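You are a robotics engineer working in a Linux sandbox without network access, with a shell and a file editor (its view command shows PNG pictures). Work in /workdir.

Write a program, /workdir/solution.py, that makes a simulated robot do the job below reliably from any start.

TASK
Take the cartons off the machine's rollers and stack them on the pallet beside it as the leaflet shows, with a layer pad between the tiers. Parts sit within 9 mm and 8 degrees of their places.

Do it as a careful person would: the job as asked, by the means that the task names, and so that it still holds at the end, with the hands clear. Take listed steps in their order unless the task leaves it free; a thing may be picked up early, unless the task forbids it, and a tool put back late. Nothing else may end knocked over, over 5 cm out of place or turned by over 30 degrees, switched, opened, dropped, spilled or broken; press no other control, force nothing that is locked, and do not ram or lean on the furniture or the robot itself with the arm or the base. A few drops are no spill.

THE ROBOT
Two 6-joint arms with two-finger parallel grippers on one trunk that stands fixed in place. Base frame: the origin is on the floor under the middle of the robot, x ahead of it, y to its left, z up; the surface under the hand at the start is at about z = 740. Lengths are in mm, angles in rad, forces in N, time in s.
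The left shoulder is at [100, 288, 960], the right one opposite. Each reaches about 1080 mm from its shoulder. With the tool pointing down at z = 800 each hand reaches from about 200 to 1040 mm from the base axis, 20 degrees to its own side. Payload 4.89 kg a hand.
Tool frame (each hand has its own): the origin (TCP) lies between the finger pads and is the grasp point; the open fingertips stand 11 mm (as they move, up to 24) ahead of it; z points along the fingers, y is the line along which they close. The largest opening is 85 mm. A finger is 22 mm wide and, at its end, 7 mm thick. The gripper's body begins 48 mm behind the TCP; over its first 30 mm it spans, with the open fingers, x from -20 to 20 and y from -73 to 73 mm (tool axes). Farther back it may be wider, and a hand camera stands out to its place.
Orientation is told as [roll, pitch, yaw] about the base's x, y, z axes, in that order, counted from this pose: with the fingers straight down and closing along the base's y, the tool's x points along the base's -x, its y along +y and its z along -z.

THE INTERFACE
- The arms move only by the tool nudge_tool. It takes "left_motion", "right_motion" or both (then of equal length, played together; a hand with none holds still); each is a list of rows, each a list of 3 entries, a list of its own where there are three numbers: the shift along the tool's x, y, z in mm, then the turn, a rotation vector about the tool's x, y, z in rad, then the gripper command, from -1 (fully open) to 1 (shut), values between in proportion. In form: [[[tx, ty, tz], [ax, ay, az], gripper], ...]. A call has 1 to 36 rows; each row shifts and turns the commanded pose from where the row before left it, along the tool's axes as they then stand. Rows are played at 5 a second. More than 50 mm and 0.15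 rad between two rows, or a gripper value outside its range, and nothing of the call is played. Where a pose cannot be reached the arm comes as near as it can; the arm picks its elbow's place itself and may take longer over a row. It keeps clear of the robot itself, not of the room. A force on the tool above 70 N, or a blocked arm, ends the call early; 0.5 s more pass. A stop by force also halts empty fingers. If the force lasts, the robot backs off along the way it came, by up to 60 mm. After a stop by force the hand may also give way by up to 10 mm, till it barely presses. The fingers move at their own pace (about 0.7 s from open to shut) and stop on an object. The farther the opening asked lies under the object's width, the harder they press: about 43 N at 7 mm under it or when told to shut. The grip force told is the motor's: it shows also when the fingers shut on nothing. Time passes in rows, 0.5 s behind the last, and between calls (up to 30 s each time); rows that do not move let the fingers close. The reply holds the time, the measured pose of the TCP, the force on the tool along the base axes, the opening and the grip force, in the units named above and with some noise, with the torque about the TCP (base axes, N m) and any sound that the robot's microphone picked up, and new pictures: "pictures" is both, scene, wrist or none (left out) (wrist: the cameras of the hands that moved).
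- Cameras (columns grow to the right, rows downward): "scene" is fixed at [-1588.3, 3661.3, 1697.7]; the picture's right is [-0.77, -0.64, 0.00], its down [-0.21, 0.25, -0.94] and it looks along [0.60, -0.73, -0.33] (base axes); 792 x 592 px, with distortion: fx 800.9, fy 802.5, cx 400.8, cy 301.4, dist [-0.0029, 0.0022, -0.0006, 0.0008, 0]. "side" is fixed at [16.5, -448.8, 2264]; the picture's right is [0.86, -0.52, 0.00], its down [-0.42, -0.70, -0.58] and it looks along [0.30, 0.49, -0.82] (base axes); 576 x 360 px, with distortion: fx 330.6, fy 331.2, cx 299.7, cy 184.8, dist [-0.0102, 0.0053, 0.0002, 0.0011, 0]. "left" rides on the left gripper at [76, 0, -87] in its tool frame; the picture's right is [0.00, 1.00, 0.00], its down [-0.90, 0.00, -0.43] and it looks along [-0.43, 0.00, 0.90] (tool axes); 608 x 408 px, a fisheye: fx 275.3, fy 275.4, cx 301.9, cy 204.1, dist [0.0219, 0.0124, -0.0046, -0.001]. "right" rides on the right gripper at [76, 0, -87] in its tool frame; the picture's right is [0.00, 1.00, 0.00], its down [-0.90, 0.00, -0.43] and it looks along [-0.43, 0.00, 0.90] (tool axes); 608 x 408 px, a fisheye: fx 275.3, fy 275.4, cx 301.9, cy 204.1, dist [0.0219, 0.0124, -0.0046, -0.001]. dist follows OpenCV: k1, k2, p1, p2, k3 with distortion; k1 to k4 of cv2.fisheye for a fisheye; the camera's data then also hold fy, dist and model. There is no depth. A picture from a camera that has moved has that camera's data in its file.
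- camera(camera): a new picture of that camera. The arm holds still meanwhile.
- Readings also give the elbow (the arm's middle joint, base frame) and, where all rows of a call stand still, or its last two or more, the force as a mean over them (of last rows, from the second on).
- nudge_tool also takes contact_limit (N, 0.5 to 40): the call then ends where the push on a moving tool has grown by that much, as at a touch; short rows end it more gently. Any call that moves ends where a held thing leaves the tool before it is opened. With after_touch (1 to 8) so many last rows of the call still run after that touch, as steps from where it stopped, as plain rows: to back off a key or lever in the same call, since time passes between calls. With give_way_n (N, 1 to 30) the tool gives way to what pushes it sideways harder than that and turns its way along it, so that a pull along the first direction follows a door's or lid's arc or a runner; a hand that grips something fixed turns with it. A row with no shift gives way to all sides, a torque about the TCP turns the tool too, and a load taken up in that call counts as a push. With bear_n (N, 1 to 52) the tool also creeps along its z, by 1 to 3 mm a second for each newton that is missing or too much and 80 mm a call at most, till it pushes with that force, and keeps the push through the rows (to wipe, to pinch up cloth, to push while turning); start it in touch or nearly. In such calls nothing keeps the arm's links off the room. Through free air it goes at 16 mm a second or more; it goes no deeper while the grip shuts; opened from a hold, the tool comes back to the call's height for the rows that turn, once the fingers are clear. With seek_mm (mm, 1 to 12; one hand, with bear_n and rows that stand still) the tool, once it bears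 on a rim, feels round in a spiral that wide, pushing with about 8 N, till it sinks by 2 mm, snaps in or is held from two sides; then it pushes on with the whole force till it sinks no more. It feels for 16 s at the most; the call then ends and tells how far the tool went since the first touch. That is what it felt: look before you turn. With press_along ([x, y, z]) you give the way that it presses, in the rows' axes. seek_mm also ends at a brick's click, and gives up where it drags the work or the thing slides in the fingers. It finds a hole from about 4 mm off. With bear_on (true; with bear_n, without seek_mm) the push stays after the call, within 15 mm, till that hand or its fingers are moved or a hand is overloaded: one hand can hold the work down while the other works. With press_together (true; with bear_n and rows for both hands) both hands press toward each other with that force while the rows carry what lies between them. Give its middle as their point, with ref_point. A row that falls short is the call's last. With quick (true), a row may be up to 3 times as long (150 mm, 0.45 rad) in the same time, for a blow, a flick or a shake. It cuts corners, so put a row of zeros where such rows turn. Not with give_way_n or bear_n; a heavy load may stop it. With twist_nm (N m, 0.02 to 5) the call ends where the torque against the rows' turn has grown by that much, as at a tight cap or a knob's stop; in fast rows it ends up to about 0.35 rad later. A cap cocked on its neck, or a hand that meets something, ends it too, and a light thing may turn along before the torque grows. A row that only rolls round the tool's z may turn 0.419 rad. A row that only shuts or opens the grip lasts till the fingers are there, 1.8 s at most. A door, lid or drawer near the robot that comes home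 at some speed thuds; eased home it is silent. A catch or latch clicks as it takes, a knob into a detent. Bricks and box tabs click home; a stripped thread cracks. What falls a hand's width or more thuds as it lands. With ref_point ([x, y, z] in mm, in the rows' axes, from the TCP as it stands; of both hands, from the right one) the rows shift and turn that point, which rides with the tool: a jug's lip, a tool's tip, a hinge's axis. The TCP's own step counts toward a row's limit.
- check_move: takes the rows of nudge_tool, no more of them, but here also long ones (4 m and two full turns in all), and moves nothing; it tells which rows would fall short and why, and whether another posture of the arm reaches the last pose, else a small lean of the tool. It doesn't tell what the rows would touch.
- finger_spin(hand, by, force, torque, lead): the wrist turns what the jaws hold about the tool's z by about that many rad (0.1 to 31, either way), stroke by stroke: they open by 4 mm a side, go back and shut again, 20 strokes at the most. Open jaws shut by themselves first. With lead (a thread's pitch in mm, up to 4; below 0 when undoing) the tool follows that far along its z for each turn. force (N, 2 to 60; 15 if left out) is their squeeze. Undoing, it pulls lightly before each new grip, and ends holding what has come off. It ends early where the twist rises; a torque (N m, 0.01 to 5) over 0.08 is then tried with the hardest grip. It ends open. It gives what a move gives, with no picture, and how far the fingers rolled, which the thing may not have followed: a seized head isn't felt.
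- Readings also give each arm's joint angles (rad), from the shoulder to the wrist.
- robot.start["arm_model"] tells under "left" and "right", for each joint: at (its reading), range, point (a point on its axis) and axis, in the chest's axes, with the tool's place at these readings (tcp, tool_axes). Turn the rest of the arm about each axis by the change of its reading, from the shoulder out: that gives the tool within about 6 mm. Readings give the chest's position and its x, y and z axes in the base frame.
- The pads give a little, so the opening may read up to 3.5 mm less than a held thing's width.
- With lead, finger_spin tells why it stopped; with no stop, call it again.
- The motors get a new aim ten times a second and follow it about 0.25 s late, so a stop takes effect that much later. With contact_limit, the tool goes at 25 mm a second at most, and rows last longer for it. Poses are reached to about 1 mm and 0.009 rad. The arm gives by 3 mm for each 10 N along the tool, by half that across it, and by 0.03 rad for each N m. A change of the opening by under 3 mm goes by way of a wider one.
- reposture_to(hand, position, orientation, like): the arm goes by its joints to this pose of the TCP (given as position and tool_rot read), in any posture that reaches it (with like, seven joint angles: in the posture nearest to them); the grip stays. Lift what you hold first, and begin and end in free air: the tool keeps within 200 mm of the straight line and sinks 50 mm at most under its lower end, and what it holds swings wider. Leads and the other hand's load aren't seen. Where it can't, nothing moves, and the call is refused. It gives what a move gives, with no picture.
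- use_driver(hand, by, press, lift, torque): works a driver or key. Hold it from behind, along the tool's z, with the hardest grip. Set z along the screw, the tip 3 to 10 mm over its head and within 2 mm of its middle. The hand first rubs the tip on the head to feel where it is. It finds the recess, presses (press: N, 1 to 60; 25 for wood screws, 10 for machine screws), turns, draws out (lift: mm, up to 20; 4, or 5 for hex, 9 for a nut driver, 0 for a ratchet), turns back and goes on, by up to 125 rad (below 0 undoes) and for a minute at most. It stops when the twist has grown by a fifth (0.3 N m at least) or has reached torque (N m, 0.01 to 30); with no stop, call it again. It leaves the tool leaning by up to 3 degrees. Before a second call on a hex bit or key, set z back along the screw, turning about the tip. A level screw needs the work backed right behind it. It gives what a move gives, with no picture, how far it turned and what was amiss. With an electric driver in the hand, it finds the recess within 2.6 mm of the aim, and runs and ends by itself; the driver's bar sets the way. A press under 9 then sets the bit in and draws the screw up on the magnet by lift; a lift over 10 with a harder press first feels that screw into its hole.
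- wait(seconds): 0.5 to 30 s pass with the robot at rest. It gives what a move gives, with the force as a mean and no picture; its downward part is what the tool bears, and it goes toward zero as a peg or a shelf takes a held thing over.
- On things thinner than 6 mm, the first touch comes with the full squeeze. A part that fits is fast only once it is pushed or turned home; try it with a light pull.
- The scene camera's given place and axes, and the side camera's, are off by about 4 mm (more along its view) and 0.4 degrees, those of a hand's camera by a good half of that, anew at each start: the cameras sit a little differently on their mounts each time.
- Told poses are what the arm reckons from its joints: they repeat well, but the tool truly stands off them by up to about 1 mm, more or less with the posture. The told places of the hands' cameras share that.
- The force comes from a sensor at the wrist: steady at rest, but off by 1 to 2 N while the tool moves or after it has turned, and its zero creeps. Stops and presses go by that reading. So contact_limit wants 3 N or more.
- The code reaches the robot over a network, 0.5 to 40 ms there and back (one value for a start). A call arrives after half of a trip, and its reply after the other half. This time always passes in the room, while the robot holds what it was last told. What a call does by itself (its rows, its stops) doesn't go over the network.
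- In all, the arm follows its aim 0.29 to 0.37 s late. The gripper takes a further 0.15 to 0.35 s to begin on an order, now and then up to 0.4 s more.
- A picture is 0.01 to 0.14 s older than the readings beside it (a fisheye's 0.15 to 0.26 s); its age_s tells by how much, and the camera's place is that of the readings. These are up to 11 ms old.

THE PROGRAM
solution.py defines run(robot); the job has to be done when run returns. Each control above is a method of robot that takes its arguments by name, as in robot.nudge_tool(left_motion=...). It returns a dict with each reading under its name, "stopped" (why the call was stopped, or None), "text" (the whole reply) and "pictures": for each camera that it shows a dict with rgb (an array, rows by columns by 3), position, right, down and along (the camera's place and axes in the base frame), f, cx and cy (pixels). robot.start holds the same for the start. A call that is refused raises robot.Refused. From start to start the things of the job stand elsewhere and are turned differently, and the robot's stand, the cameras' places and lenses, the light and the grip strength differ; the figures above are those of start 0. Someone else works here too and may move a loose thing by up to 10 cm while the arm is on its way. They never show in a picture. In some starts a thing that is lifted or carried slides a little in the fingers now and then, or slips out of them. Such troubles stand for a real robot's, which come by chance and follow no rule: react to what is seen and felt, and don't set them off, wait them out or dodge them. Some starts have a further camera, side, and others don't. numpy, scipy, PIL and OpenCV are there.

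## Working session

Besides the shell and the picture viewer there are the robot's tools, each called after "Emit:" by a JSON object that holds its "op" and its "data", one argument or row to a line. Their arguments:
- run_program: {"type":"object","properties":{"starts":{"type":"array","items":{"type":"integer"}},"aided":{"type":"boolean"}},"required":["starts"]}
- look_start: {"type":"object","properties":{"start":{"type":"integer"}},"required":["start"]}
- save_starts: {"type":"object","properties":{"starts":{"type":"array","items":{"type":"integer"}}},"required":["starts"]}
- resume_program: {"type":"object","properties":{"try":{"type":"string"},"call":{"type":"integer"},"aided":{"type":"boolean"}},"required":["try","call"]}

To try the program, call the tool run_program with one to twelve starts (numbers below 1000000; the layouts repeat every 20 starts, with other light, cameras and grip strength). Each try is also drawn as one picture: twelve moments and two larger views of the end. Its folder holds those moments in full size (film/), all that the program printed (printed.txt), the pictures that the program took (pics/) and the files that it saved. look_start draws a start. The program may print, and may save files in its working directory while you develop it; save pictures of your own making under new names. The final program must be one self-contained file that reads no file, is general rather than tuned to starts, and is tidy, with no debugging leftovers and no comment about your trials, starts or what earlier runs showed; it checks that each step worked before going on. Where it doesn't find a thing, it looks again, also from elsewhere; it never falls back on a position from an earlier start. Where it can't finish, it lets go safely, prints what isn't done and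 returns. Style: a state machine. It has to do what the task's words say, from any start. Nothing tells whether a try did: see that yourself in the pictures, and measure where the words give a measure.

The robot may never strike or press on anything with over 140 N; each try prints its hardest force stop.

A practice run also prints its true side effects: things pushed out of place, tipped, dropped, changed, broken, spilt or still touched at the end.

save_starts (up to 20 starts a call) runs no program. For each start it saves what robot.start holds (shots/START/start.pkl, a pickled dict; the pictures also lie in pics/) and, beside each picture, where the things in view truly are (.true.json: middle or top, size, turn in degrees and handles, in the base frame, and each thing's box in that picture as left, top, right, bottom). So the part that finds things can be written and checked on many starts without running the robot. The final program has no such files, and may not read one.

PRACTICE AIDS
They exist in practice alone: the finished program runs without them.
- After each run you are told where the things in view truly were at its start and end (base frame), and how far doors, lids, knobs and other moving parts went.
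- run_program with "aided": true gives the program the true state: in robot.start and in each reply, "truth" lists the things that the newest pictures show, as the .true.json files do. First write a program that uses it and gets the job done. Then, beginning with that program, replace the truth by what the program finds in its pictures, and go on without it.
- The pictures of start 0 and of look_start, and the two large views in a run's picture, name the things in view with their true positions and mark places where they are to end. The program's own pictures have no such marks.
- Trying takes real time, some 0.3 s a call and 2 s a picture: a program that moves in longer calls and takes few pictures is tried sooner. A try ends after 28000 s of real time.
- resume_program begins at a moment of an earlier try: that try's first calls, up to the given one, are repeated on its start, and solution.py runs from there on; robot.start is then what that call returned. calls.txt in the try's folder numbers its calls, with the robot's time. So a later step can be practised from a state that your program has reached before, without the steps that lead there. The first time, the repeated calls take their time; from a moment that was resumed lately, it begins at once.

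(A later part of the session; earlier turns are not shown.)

View /workdir/m_right.png

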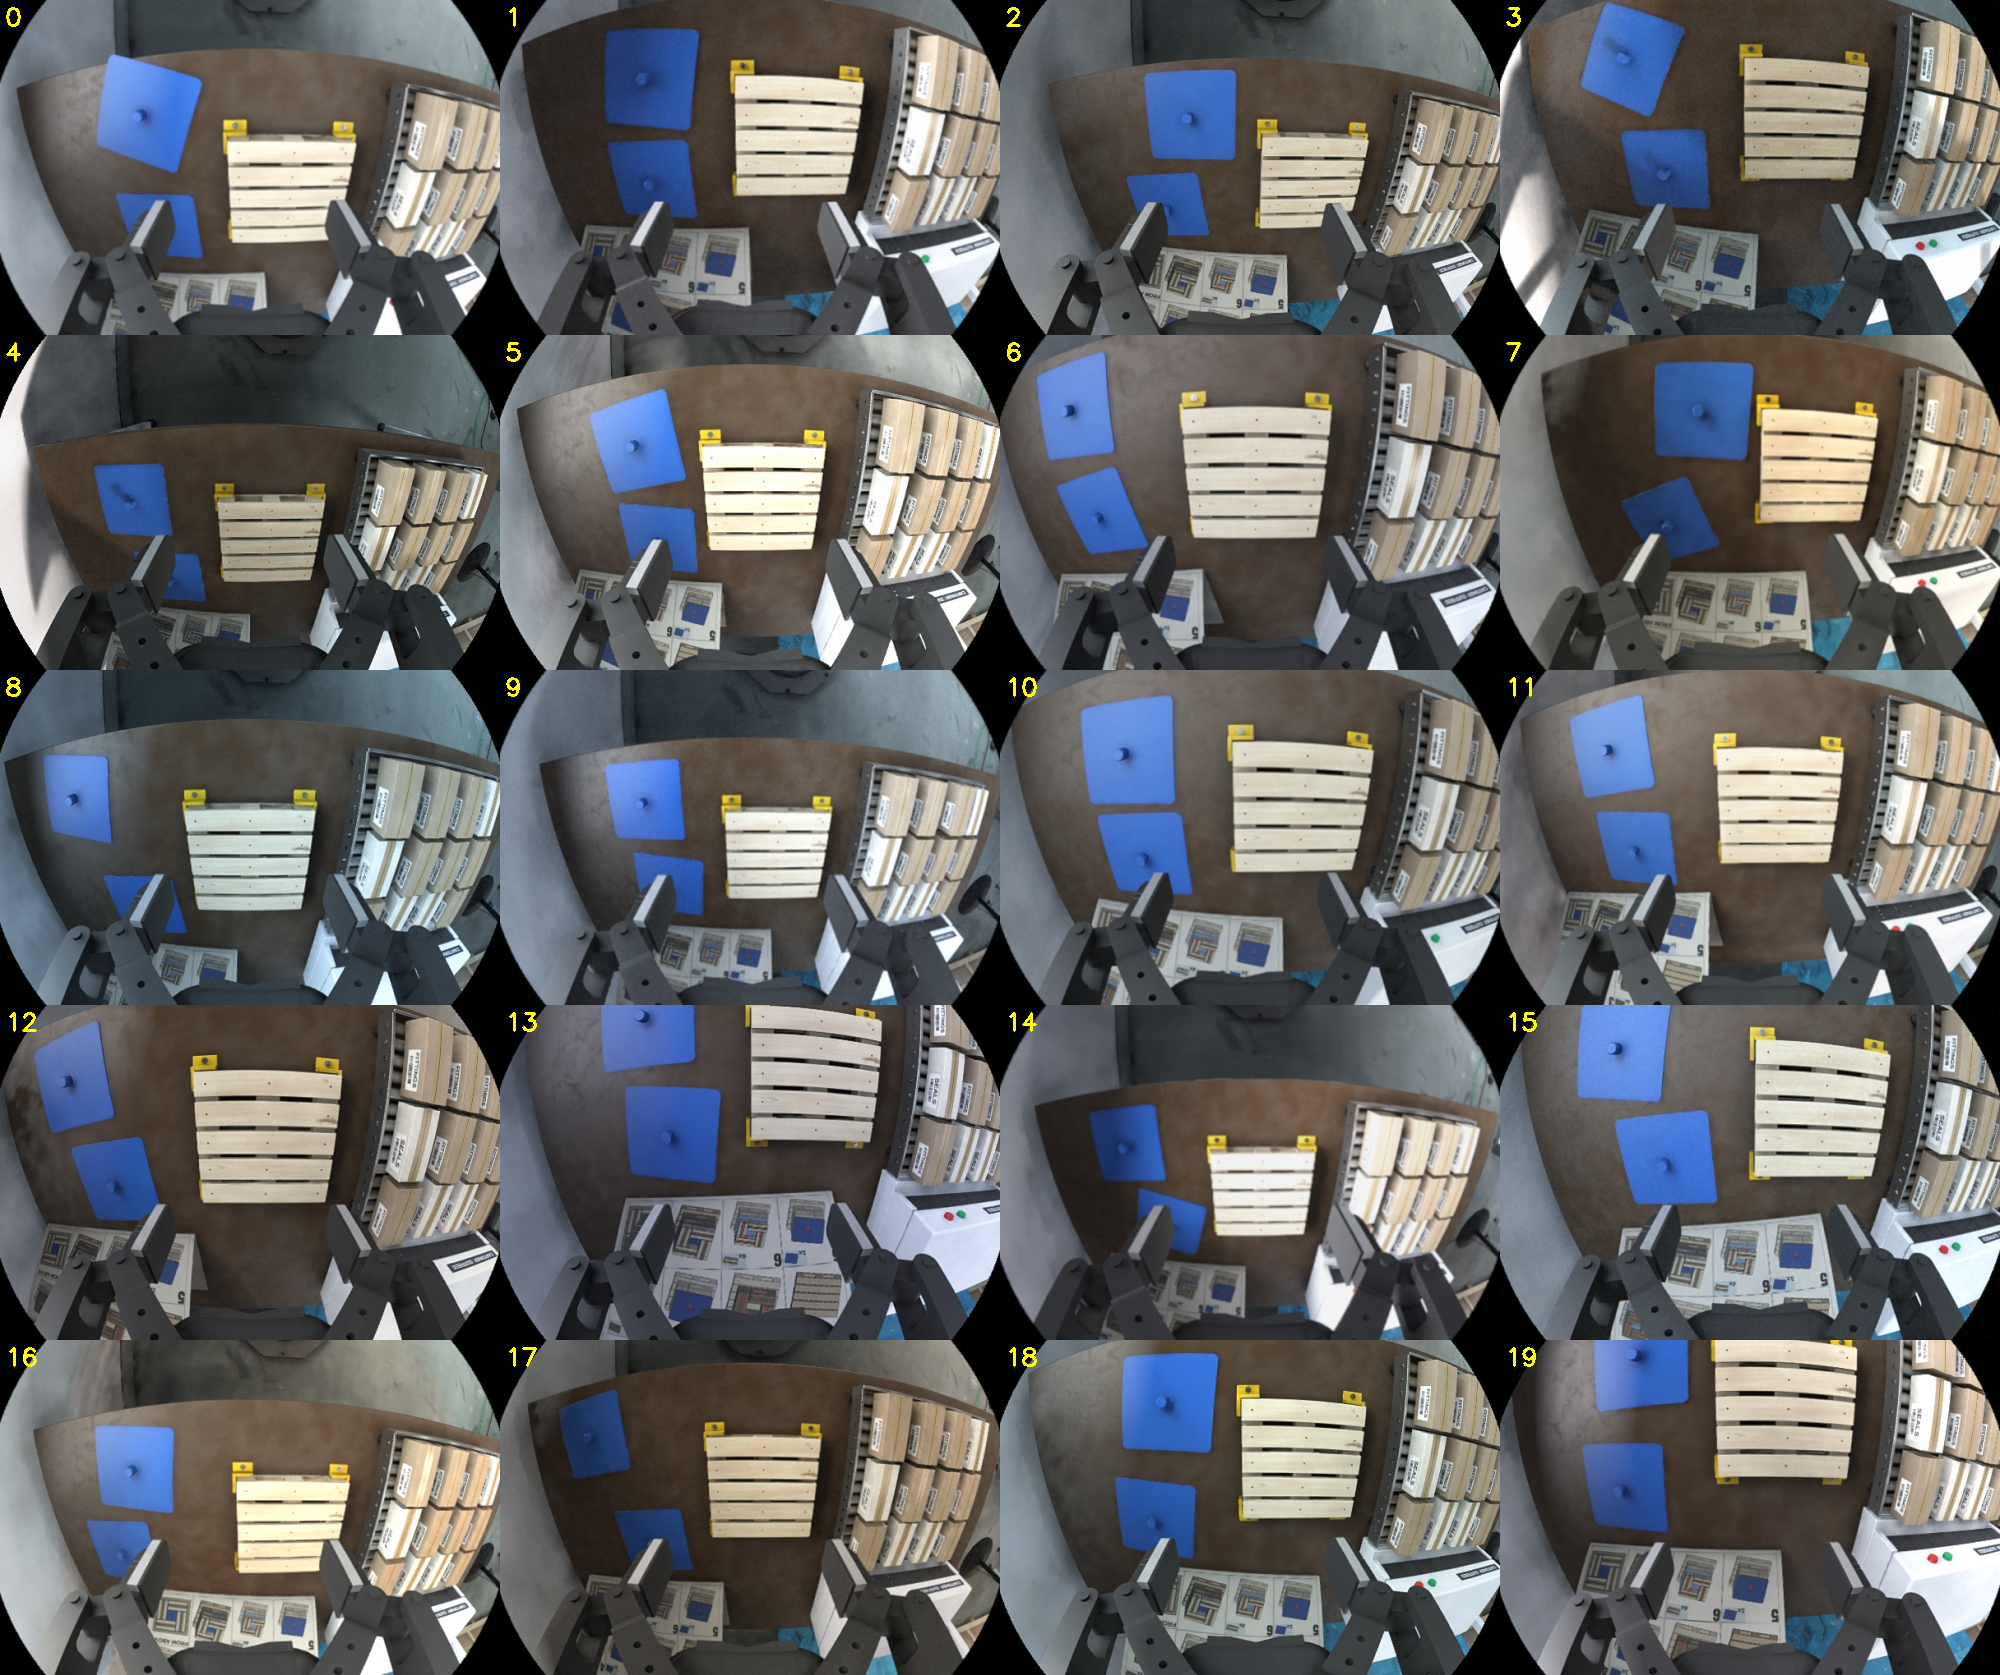

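View /workdir/m_left.png

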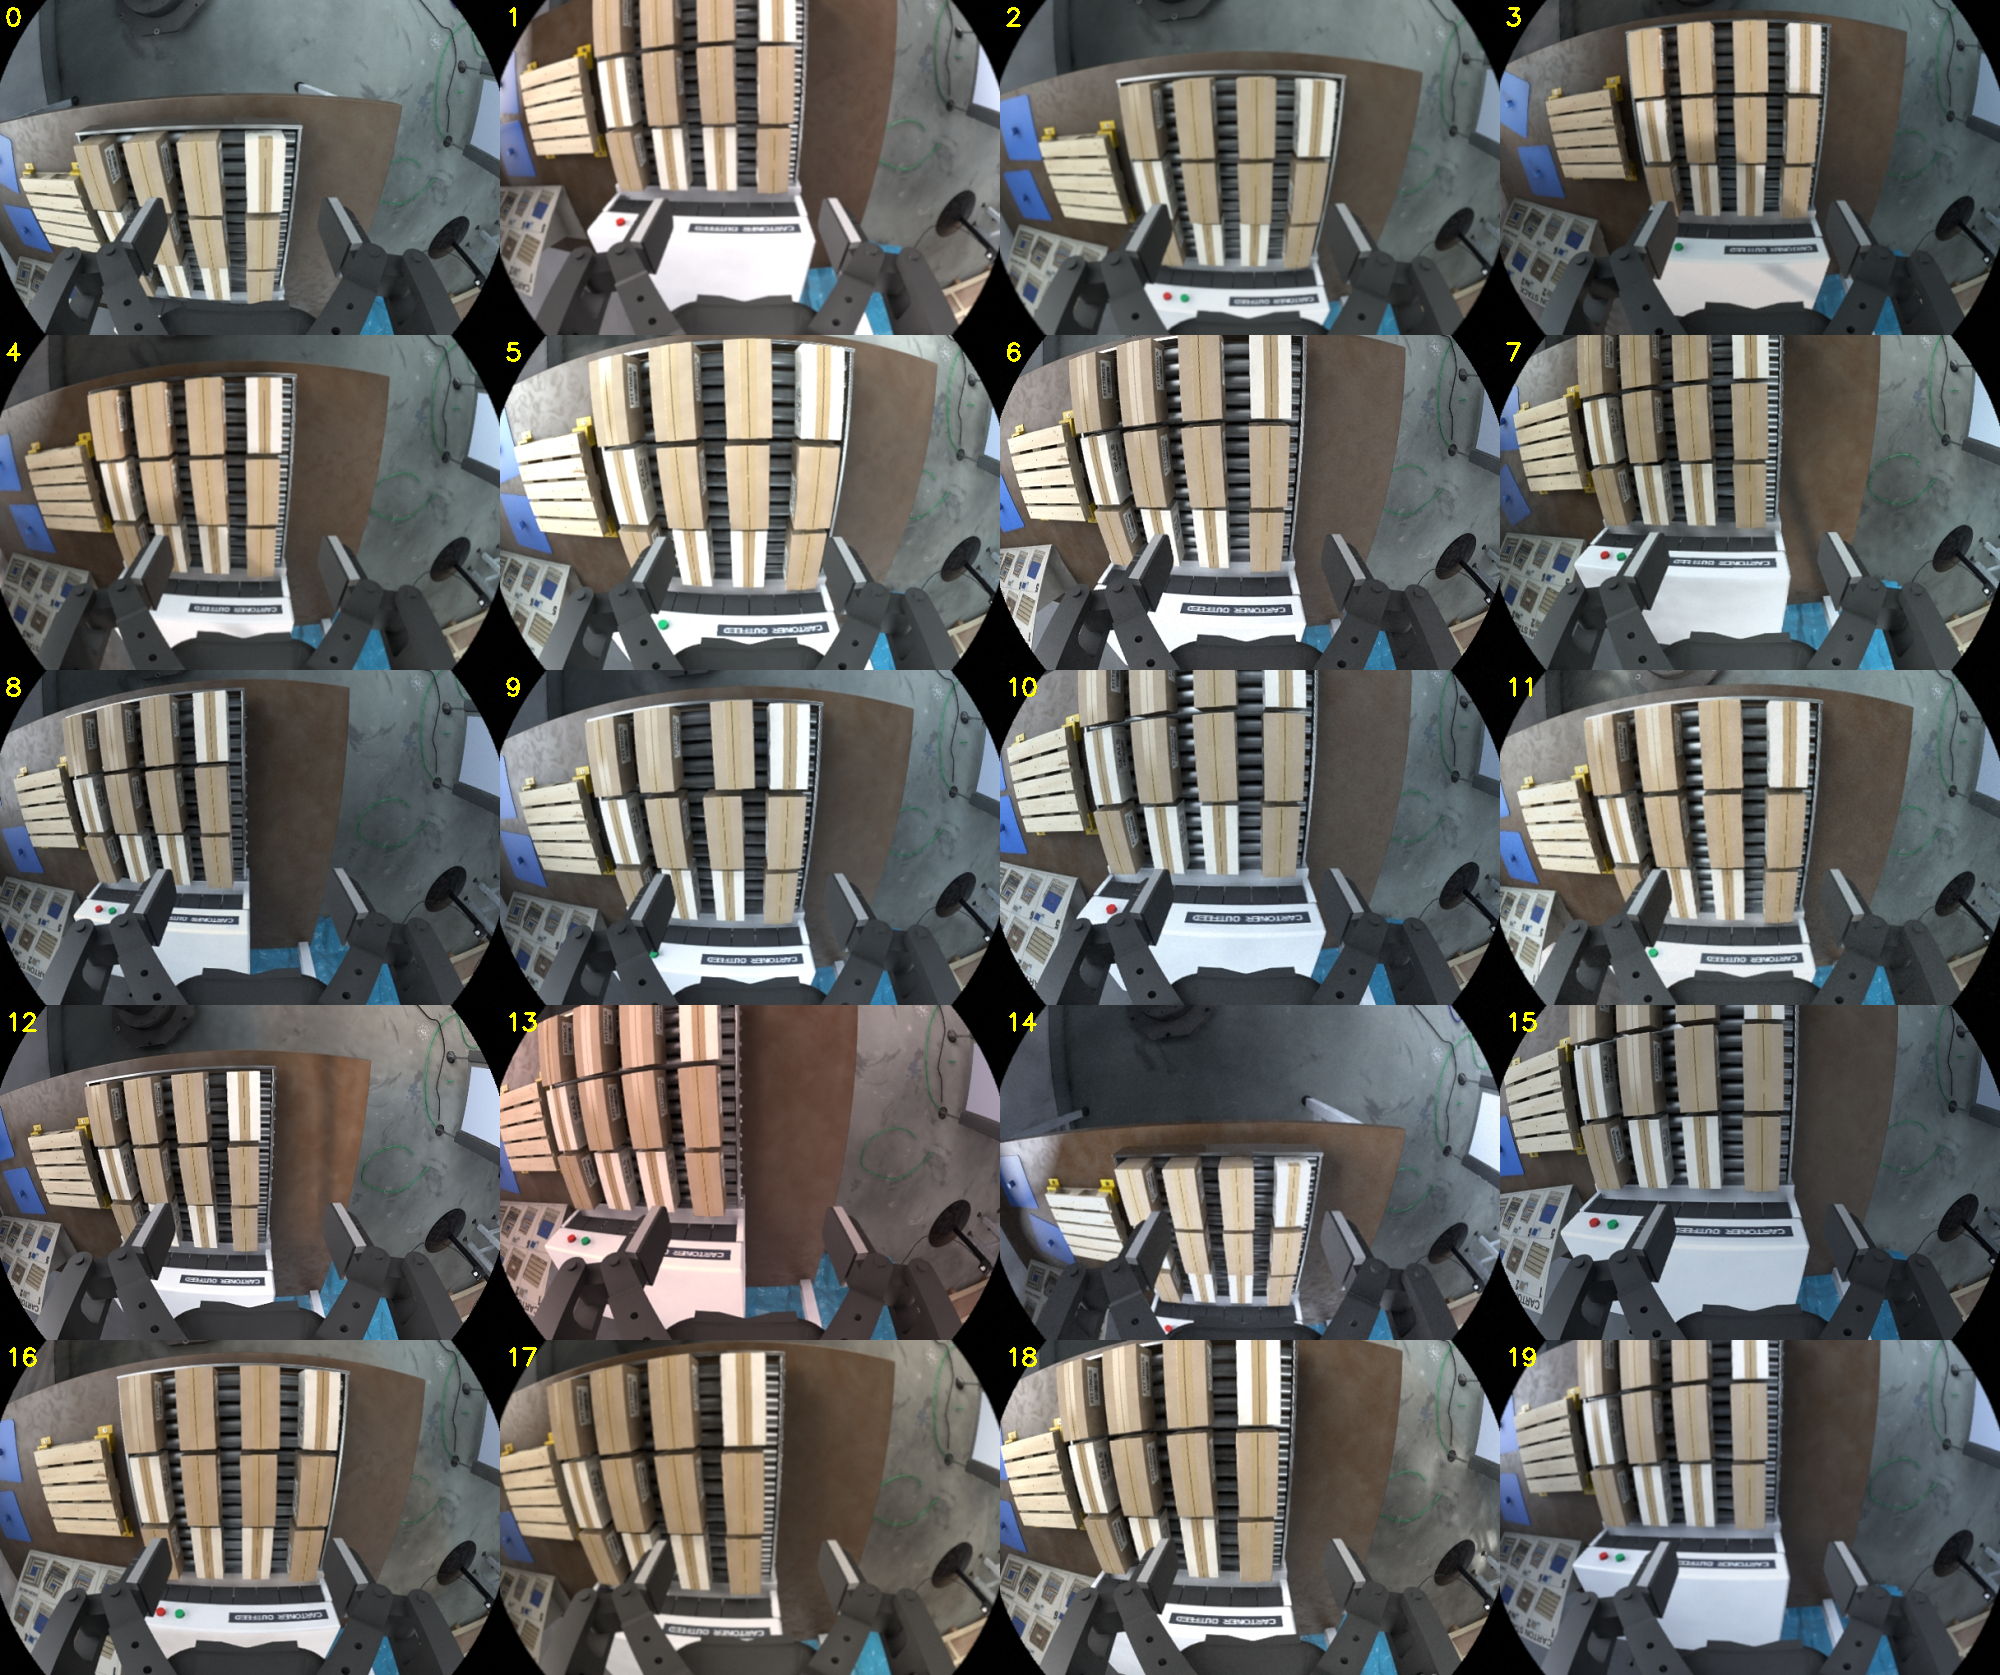

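Emit:
{"op": "look_start", "data": {
  "start": 13
}}

```text
t: 0.0
left_position: [592.2, 497.1, 1048.9]
left_tool_rot: [0.0, 0.002, 0.0]
left_force: [0.0, 0.0, 0.0]
left_moment: [0.0, 0.0, 0.0]
left_opening: 85.3
left_grip_force: 0.2
left_joint angles: [-0.396, 0.094, 0.0, 1.714, 1.806, 1.571, -0.396]
left_elbow: [100.1, 428.9, 1383.0]
right_position: [654.4, -135.1, 1026.3]
right_tool_rot: [0.0, 0.0, 0.0]
right_force: [0.0, 0.0, 0.0]
right_moment: [0.0, 0.0, 0.0]
right_opening: 85.3
right_grip_force: 0.0
right_joint angles: [0.243, 0.393, 0.0, 1.396, 1.789, 1.571, 0.243]
right_elbow: [215.9, -374.0, 1352.9]
chest position: [-0.0, 0.2, 960.0]
chest axes: [[1.0, -0.0002, 0.0], [0.0002, 1.0, 0.0], [0.0, 0.0, 1.0]]
pictures: runs/002_start13/pics/000_scene.png, runs/002_start13/pics/000_right.png, runs/002_start13/pics/000_left.png, runs/002_start13/pics/000_side.png
```

```bash
cd /workdir; python3 - <<'E'
import pickle,cv2,numpy as np
st=pickle.load(open('shots/13/start.pkl','rb'))
im=st['pictures']['side']['rgb'][:,:,::-1]
cv2.imwrite('v.png',cv2.resize(im,None,fx=2.5,fy=2.5,interpolation=cv2.INTER_CUBIC))
for s in range(20):
    st=pickle.load(open(f'shots/{s}/start.pkl','rb'))
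    print(s,[(c,p['rgb'].shape[:2],p['f'],p['model'],np.round(p['position'])) for c,p in st['pictures'].items() if c in('left','side')])
E
```

```text
0 [('left', (408, 608), 275.3, 'fisheye', array([ 404.,  407., 1094.])), ('side', (360, 576), 330.6, 'radial', array([  16., -449., 2264.]))]
1 [('left', (408, 608), 275.3, 'fisheye', array([ 538.,  393., 1157.])), ('side', (360, 576), 339.1, 'radial', array([ -98., -458., 2300.]))]
2 [('left', (408, 608), 275.3, 'fisheye', array([ 476.,  339., 1136.])), ('side', (360, 576), 286.9, 'radial', array([1659., 2083., 2009.]))]
3 [('left', (408, 608), 275.3, 'fisheye', array([ 463.,  249., 1188.])), ('side', (360, 576), 297.1, 'radial', array([-296., -466., 2322.]))]
4 [('left', (408, 608), 275.3, 'fisheye', array([ 579.,  309., 1158.])), ('side', (360, 576), 337.7, 'radial', array([ 839., 2652., 1957.]))]
5 [('left', (408, 608), 275.3, 'fisheye', array([ 512.,  251., 1090.])), ('side', (360, 576), 320.8, 'radial', array([1640.,  245., 2265.]))]
6 [('left', (408, 608), 275.3, 'fisheye', array([ 479.,  357., 1116.])), ('side', (360, 576), 370.3, 'radial', array([-616., 3190., 1559.]))]
7 [('left', (408, 608), 275.3, 'fisheye', array([ 584.,  328., 1164.])), ('side', (360, 576), 273.5, 'radial', array([1409., -101., 2240.]))]
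8 [('left', (408, 608), 275.3, 'fisheye', array([ 563.,  443., 1185.])), ('side', (360, 576), 299.7, 'radial', array([-234., -463., 2281.]))]
9 [('left', (408, 608), 275.3, 'fisheye', array([ 536.,  282., 1120.])), ('side', (360, 576), 262.0, 'radial', array([ 422., 2546., 2184.]))]
10 [('left', (408, 608), 275.3, 'fisheye', array([ 589.,  288., 1116.])), ('side', (360, 576), 297.8, 'radial', array([1243., 2185., 2181.]))]
11 [('left', (408, 608), 275.3, 'fisheye', array([ 436.,  330., 1118.])), ('side', (360, 576), 339.0, 'radial', array([ -44., -585., 2300.]))]
12 [('left', (408, 608), 275.3, 'fisheye', array([ 392.,  490., 1180.])), ('side', (360, 576), 341.9, 'radial', array([ 398., 3075., 2256.]))]
13 [('left', (408, 608), 275.3, 'fisheye', array([ 517.,  497., 1137.])), ('side', (360, 576), 366.9, 'radial', array([-1038.,  3137.,  2305.]))]
14 [('left', (408, 608), 275.3, 'fisheye', array([ 414.,  364., 1129.])), ('side', (360, 576), 275.8, 'radial', array([-354., 2934., 1360.]))]
15 [('left', (408, 608), 275.3, 'fisheye', array([ 620.,  316., 1127.])), ('side', (360, 576), 248.6, 'radial', array([1062., -272., 2328.]))]
16 [('left', (408, 608), 275.3, 'fisheye', array([ 543.,  284., 1140.])), ('side', (360, 576), 301.1, 'radial', array([  83., -531., 2318.]))]
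17 [('left', (408, 608), 275.3, 'fisheye', array([ 508.,  437., 1096.])), ('side', (360, 576), 309.2, 'radial', array([-120., -514., 2249.]))]
18 [('left', (408, 608), 275.3, 'fisheye', array([ 479.,  372., 1101.])), ('side', (360, 576), 414.5, 'radial', array([ 947., 2872., 2214.]))]
19 [('left', (408, 608), 275.3, 'fisheye', array([ 494.,  433., 1164.])), ('side', (360, 576), 217.4, 'radial', array([-836., 2417., 2071.]))]
```

View /workdir/v.png

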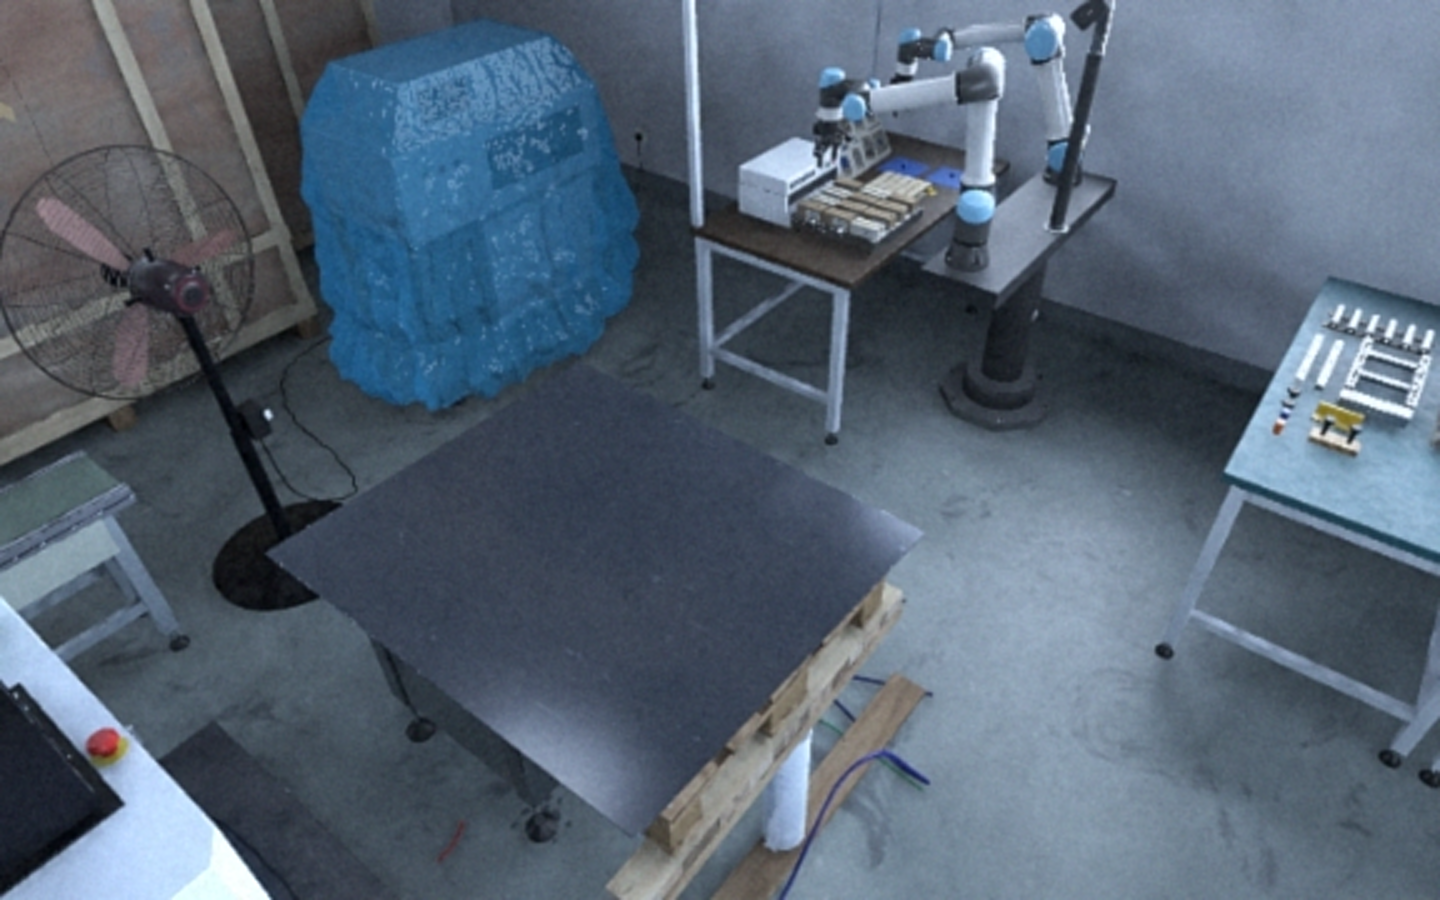

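View /workdir/runs/002_start13/pics/000_right.png

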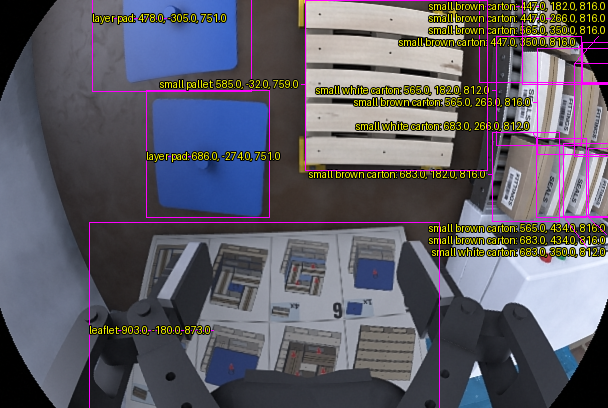

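```bash
cd /workdir; mkdir -p dev; cat > dev/base.py <<'E'
import numpy as np, cv2, pickle
from scipy.spatial.transform import Rotation as Rot
R0=np.diag([-1.,1.,-1.])
def Rof(rpy): return Rot.from_euler('xyz',rpy).as_matrix()@R0
class Arm:
    def __init__(s,robot,hand):
        s.r=robot; s.h=hand; s.g=-1.0; s.last=robot.start
        s.p=np.array(robot.start[hand+'_position']); s.R=Rof(robot.start[hand+'_tool_rot'])
    def rows(s,p,R,g=None,step=45,ang=0.14):
        p=np.array(p,float)
        if g is None: g=s.g
        rv=Rot.from_matrix(s.R.T@R).as_rotvec()
        n=max(1,int(np.ceil(max(np.linalg.norm(p-s.p)/step,np.linalg.norm(rv)/ang))))
        out=[]; d=(p-s.p)/n; Rc=s.R.copy()
        for i in range(n):
            out.append([list(map(float,Rc.T@d)),list(map(float,rv/n)),float(g)])
            Rc=Rc@Rot.from_rotvec(rv/n).as_matrix()
        s.p=p; s.R=R; s.g=g
        return out
    def go(s,p,R,g=None,step=45,ang=0.14,**kw):
        rows=s.rows(p,R,g,step,ang)
        for i in range(0,len(rows),36):
            r=s.r.nudge_tool(**{s.h+'_motion':rows[i:i+36]},**kw)
        s.last=r
        return r
E
cat dev/base.py > solution.py; cat >> solution.py <<'E'
def run(robot):
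    a=Arm(robot,'right')
    L=[t for t in robot.start['truth'] if t['name']=='leaflet'] if isinstance(robot.start['truth'],list) else None
    print(robot.start['truth'])
    c=np.array([903,-180,0.]); yaw=np.radians(3)
    fw=np.array([np.cos(yaw),np.sin(yaw),0]); lf=np.array([-np.sin(yaw),np.cos(yaw),0])
    t=np.radians(63); up=fw*np.cos(t)+np.array([0,0,np.sin(t)]); n=-fw*np.sin(t)+np.array([0,0,np.cos(t)])
    o=c-fw*96.5+np.array([0,0,740])
    R=Rof([0,-t,yaw])
    pics=[]
    a.go([600,-180,1050],R)
    a.go(o+up*230+n*200,R)
    pics.append(robot.camera(camera='right')['pictures']['right'])
    for s,ys in((280,(150,52,-52,-150)),(150,(-150,-52,52,150))):
        for y in ys:
            r=a.go(o+up*s+lf*y+n*55,R)
            print(r['text'])
            pics.append(robot.camera(camera='right')['pictures']['right'])
    pickle.dump(pics,open('pics.pkl','wb'))
E
```

```text
(no output)
```

Emit:
{"op": "run_program", "data": {
  "starts": [13],
  "aided": true
}}

```text
start 13: the program ran to its end; ended at 15 s after 19 calls; force stops 0; side effects: none; picture: runs/003_start13/film.png
truly, at the start (base frame, mm): small brown carton middle [447.0, 182.0, 816.0], turned 0.0 degrees; small brown carton middle [683.0, 182.0, 816.0], turned 1.0 degrees; small brown carton middle [565.0, 434.0, 816.0], turned 1.0 degrees; small brown carton middle [447.0, 350.0, 816.0], turned 1.0 degrees; layer pad middle [478.0, -305.0, 751.0], turned -90.0 degrees; small brown carton middle [683.0, 434.0, 816.0], turned 1.0 degrees; small brown carton middle [565.0, 350.0, 816.0], turned 1.0 degrees; small brown carton middle [447.0, 266.0, 816.0], turned 1.0 degrees; small brown carton middle [565.0, 266.0, 816.0], turned 0.0 degrees; layer pad middle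 [686.0, -274.0, 751.0], turned -97.0 degrees; small white carton middle [447.0, 434.0, 812.0], turned 1.0 degrees; small white carton middle [565.0, 182.0, 812.0], turned 1.0 degrees; small white carton middle [683.0, 350.0, 812.0], turned 0.0 degrees; small white carton middle [683.0, 266.0, 812.0], turned -1.0 degrees; small pallet middle [585.0, -32.0, 759.0], turned -90.0 degrees; leaflet middle [903.0, -180.0, 873.0], turned -87.0 degrees
truly, at the end (base frame, mm): small brown carton middle [447.0, 182.0, 816.0], turned 0.0 degrees; small brown carton middle [683.0, 182.0, 816.0], turned 1.0 degrees; small brown carton middle [565.0, 434.0, 816.0], turned 1.0 degrees; small brown carton middle [447.0, 350.0, 816.0], turned 1.0 degrees; layer pad middle [478.0, -305.0, 751.0], turned -90.0 degrees; small brown carton middle [683.0, 434.0, 816.0], turned 1.0 degrees; small brown carton middle [565.0, 350.0, 816.0], turned 1.0 degrees; small brown carton middle [447.0, 266.0, 816.0], turned 1.0 degrees; small brown carton middle [565.0, 266.0, 816.0], turned 0.0 degrees; layer pad middle [686.0, -274.0, 751.0], turned -97.0 degrees; small white carton middle [447.0, 434.0, 812.0], turned 1.0 degrees; small white carton middle [565.0, 182.0, 812.0], turned 1.0 degrees; small white carton middle [683.0, 350.0, 812.0], turned 0.0 degrees; small white carton middle [683.0, 266.0, 812.0], turned -1.0 degrees; leaflet middle [903.0, -180.0, 873.0], turned -87.0 degrees; small pallet middle [585.0, -32.0, 759.0], turned -90.0 degrees
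oint angles: [-0.108, 0.794, 0.0, 1.817, 3.709, 1.426, -0.073]
right_elbow: [361.9, -445.9, 1257.7]
right joints allow a turn about the tool's z of: [3.142, -2.967]
chest position: [-0.0, 0.2, 960.0]
chest axes: [[1.0, 0.0, 0.0], [0.0, 1.0, 0.0], [0.0, 0.0, 1.0]]
t: 12.0
left_position: [592.0, 497.6, 1048.9]
left_tool_rot: [0.0, 0.002, 0.0]
left_force: [0.4, -0.5, -0.4]
left_moment: [0.05, 0.06, 0.0]
left_opening: 85.3
left_grip_force: 0.1
left_joint angles: [-0.396, 0.094, 0.0, 1.714, 1.806, 1.571, -0.396]
left_elbow: [99.0, 428.8, 1383.1]
right_position: [828.9, -236.1, 898.8]
right_tool_rot: [0.0, -1.1, 0.054]
right_force: [-1.9, -2.0, 2.0]
right_moment: [0.09, 0.1, 0.18]
right_opening: 85.3
right_grip_force: 0.1
right_joint angles: [0.068, 0.817, 0.0, 1.763, 3.679, 1.585, 0.007]
right_elbow: [368.0, -392.0, 1250.9]
right joints allow a turn about the tool's z of: [2.967, -2.967]
chest position: [-0.0, 0.3, 960.0]
chest axes: [[1.0, 0.0001, 0.0], [-0.0001, 1.0, 0.0], [0.0, 0.0, 1.0]]
t: 13.3
left_position: [592.1, 497.5, 1048.9]
left_tool_rot: [0.0, 0.002, 0.0]
left_force: [0.6, -0.2, -0.3]
left_moment: [0.03, 0.08, 0.0]
left_opening: 85.3
left_grip_force: 0.0
left_joint angles: [-0.396, 0.094, 0.0, 1.714, 1.806, 1.571, -0.396]
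left_elbow: [99.0, 428.8, 1383.1]
right_position: [822.4, -132.4, 898.4]
right_tool_rot: [-0.002, -1.1, 0.054]
right_force: [-2.0, -3.1, 1.7]
right_moment: [0.17, 0.07, 0.33]
right_opening: 85.3
right_grip_force: 0.1
right_joint angles: [0.246, 0.86, 0.0, 1.655, 3.608, 1.744, 0.089]
right_elbow: [370.7, -334.1, 1236.8]
right joints allow a turn about the tool's z of: [2.967, -3.142]
chest position: [-0.0, 0.3, 960.0]
chest axes: [[1.0, 0.0001, 0.0], [-0.0001, 1.0, -0.0001], [0.0, 0.0001, 1.0]]
t: 14.6
left_position: [592.1, 497.4, 1048.9]
left_tool_rot: [0.0, 0.002, 0.0]
left_force: [0.5, -0.2, -0.4]
left_moment: [0.03, 0.07, -0.01]
left_opening: 85.3
left_grip_force: 0.1
left_joint angles: [-0.396, 0.094, 0.0, 1.714, 1.806, 1.571, -0.396]
left_elbow: [99.0, 428.8, 1383.1]
right_position: [817.7, -34.7, 898.8]
right_tool_rot: [0.0, -1.099, 0.052]
right_force: [-2.7, -2.5, 1.4]
right_moment: [0.13, -0.03, 0.25]
right_opening: 85.3
right_grip_force: 0.0
right_joint angles: [0.398, 0.925, 0.0, 1.497, 3.498, 1.878, 0.162]
right_elbow: [370.0, -282.1, 1216.1]
right joints allow a turn about the tool's z of: [2.793, -3.142]
chest position: [-0.0, 0.3, 960.0]
chest axes: [[1.0, 0.0001, 0.0], [-0.0001, 1.0, -0.0001], [0.0, 0.0001, 1.0]]
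```

```bash
cd /workdir; ls runs/003_start13 runs/003_start13/*/; head -c 1500 runs/003_start13/printed.txt; cat runs/003_start13/calls.txt | cut -c1-200; cat > dev/cam.py <<'E'
import numpy as np, cv2
def project(pic,P):
    P=np.asarray(P,float); d=P-np.asarray(pic['position'],float)
    x=d@np.asarray(pic['right']); y=d@np.asarray(pic['down']); z=d@np.asarray(pic['along'])
    k=pic['dist']
    if pic['model']=='fisheye':
        r=np.hypot(x,y); t=np.arctan2(r,z); t2=t*t
        s=t*(1+t2*(k[0]+t2*(k[1]+t2*(k[2]+t2*k[3]))))/np.maximum(r,1e-9)
        return np.stack([pic['cx']+pic['f']*x*s,pic['cy']+pic['fy']*y*s],-1)
    x=x/z;y=y/z;r2=x*x+y*y; q=1+r2*(k[0]+r2*(k[1]+r2*k[4]))
    return np.stack([pic['cx']+pic['f']*(x*q+2*k[2]*x*y+k[3]*(r2+2*x*x)),pic['cy']+pic['fy']*(y*q+k[2]*(r2+2*y*y)+2*k[3]*x*y)],-1)
def rect(pic,o,u,v,w,h,s):
    a,b=np.meshgrid(np.arange(int(w*s))/s,np.arange(int(h*s))/s)
    uv=project(pic,np.asarray(o)+a[...,None]*np.asarray(u)+b[...,None]*np.asarray(v)).astype(np.float32)
    return cv2.remap(np.ascontiguousarray(pic['rgb'][:,:,::-1]),uv[...,0],uv[...,1],cv2.INTER_CUBIC)
E
python3 - <<'E'
import sys; sys.path.insert(0,'dev')
from cam import *
import pickle
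pics=pickle.load(open('runs/003_start13/pics.pkl','rb'))
ims=[np.ascontiguousarray(p['rgb'][::-1,::-1,::-1]) for p in pics]
cv2.imwrite('v.png',np.vstack([np.hstack(ims[i*3:i*3+3]) for i in range(3)]))
E
```

```text
runs/003_start13:
calls.txt
film
film.png
pics
pics.pkl
printed.txt
solution.py

runs/003_start13/film/:
00_0s.png
01_0s.png
02_5s.png
03_5s.png
04_5s.png
05_5s.png
06_11s.png
07_11s.png
08_11s.png
09_11s.png
10_15s.png
11_15s.png

runs/003_start13/pics/:
000_left.json
000_left.png
000_right.json
000_right.png
000_scene.json
000_scene.png
000_side.json
000_side.png
003_right.json
003_right.png
006_right.json
006_right.png
008_right.json
008_right.png
010_right.json
010_right.png
012_right.json
012_right.png
015_right.json
015_right.png
017_right.json
017_right.png
019_right.json
019_right.png
021_right.json
021_right.png
[{'name': 'small brown carton', 'centre': [447.0, 182.0, 816.0], 'size': [110.0, 50.0, 48.0], 'yaw': 0.0, 'tilt': 0, 'foot_top_z': [792.0, 840.0]}, {'name': 'small brown carton', 'centre': [683.0, 182.0, 816.0], 'size': [110.0, 50.0, 48.0], 'yaw': 1.0, 'tilt': 0, 'foot_top_z': [792.0, 840.0]}, {'name': 'small brown carton', 'centre': [565.0, 434.0, 816.0], 'size': [110.0, 50.0, 48.0], 'yaw': 1.0, 'tilt': 0, 'foot_top_z': [792.0, 840.0]}, {'name': 'small brown carton', 'centre': [447.0, 350.0, 816.0], 'size': [110.0, 50.0, 48.0], 'yaw': 1.0, 'tilt': 0, 'foot_top_z': [792.0, 840.0]}, {'name': 'layer pad', 'centre': [478.0, -305.0, 751.0], 'size': [170.0, 170.0, 22.0], 'yaw': -90.0, 'tilt': 0, 'foot_top_z': [740.0, 762.0]}, {'name': 'small brown carton', 'centre': [683.0, 434.0, 816.0], 'size': [110.0, 50.0, 48.0], 'yaw': 1.0, 'tilt': 0, 'foot_top_z': [792.0, 840.0]}, {'name': 'small brown carton', 'centre': [565.0, 350.0, 816.0], 'size': [110.0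, 50.0, 48.0], 'yaw': 1.0, 'tilt': 0, 'foot_top_z': [792.0, 840.0]}, {'name': 'small brown carton', 'centre': [447.0, 266.0, 816.0], 'size': [110.0, 50.0, 48.0], 'yaw': 1.0, 'tilt': 0, 'foot_top_z': [792.0, 840.0]}, {'name': 'small brown carton', 'centre': [565.0, 266.0, 816.0], 'size': [110.0, 50.0, 48.0], 'yaw': 0.0, 'tilt': 0, 'foot_top_z': [792.0, 840.0]}, {'name': 'layer pad', 'centre': [686.0, -274.0, 751.0], 'size': [170.0, 170.0, 22.0], 'yaw': -97.0, 'tilt': 0, 'foot_top_z': [740.0, 762.0]}, {'name': 'small white carton', 'centre'1 2.3 s nudge_tool
2 3.6 s nudge_tool
3 3.6 s camera
4 5.4 s nudge_tool
5 5.4 s camera
6 6.7 s nudge_tool
7 6.7 s camera
8 8.2 s nudge_tool
9 8.2 s camera
10 9.4 s nudge_tool
11 9.4 s camera
12 10.7 s nudge_tool
13 10.7 s camera
14 12.0 s nudge_tool
15 12.0 s camera
16 13.3 s nudge_tool
17 13.3 s camera
18 14.6 s nudge_tool
19 14.6 s camera
```

View /workdir/v.png

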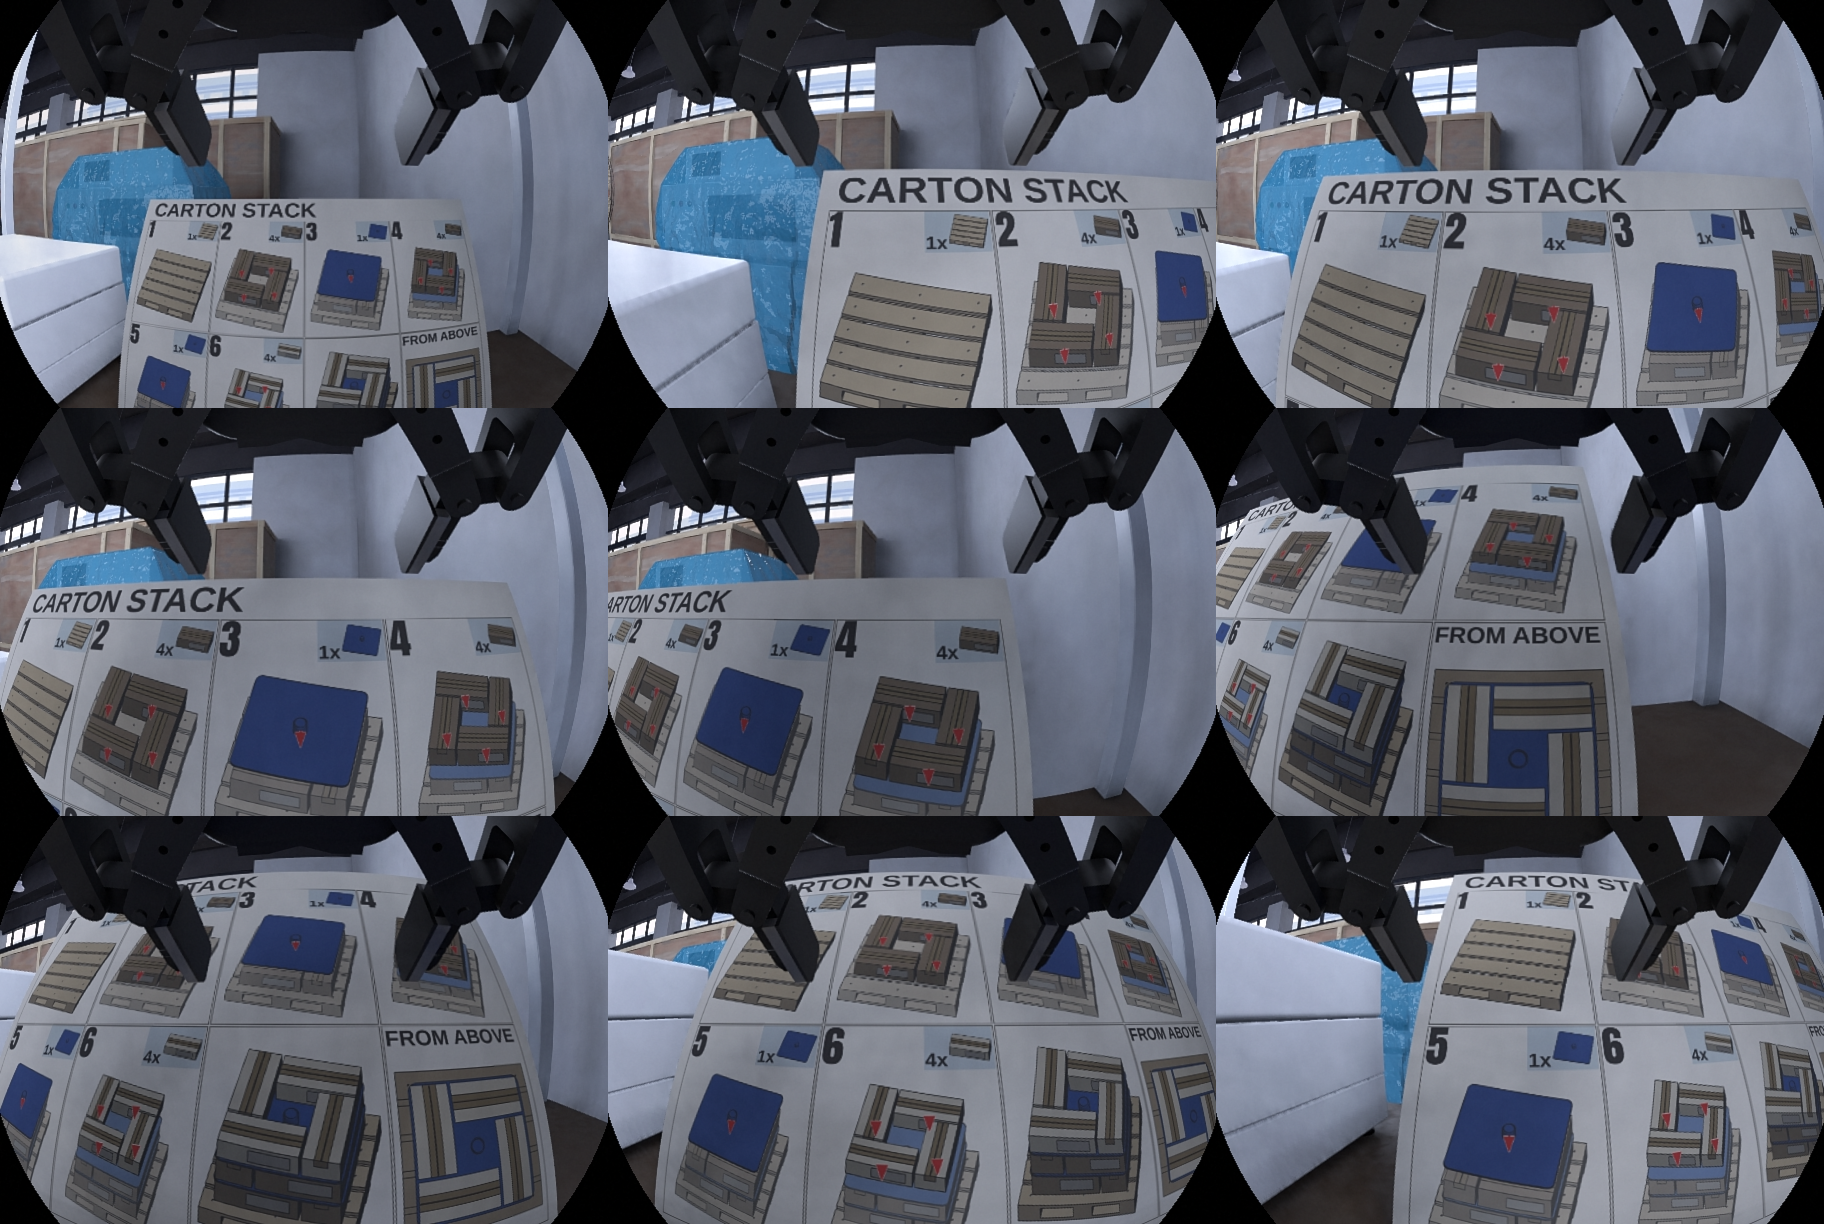

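```bash
cd /workdir; cat dev/base.py > solution.py; cat >> solution.py <<'E'
def run(robot):
    a=Arm(robot,'right')
    R=Rof([0,-0.65,0])
    r=a.go([650,-300,1080],R,pictures='wrist')
    L=[t for t in r['truth'] if t['name']=='leaflet'][0]
    c=np.array(L['centre'])*[1,1,0]; yaw=np.radians(L['yaw']+90)
    fw=np.array([np.cos(yaw),np.sin(yaw),0]); lf=np.array([-np.sin(yaw),np.cos(yaw),0])
    t=np.radians(63); up=fw*np.cos(t)+np.array([0,0,np.sin(t)]); n=-fw*np.sin(t)+np.array([0,0,np.cos(t)])
    o=c-fw*96.5+np.array([0,0,740])
    R=Rof([0,-t+0.444,yaw])
    pics=[]
    def cam(p): return p-R@np.array([76,0,-87])
    a.go(cam(o+up*200+n*300),R)
    pics.append(robot.camera(camera='right')['pictures']['right'])
    for s,ys in((215,(152,52,-52,-152)),(85,(-152,-52,52,152))):
        for y in ys:
            r=a.go(cam(o+up*s+lf*y+n*150),R)
            pics.append(robot.camera(camera='right')['pictures']['right'])
    pickle.dump((pics,o,up,lf),open('pics.pkl','wb'))
E
```

```text
(no output)
```

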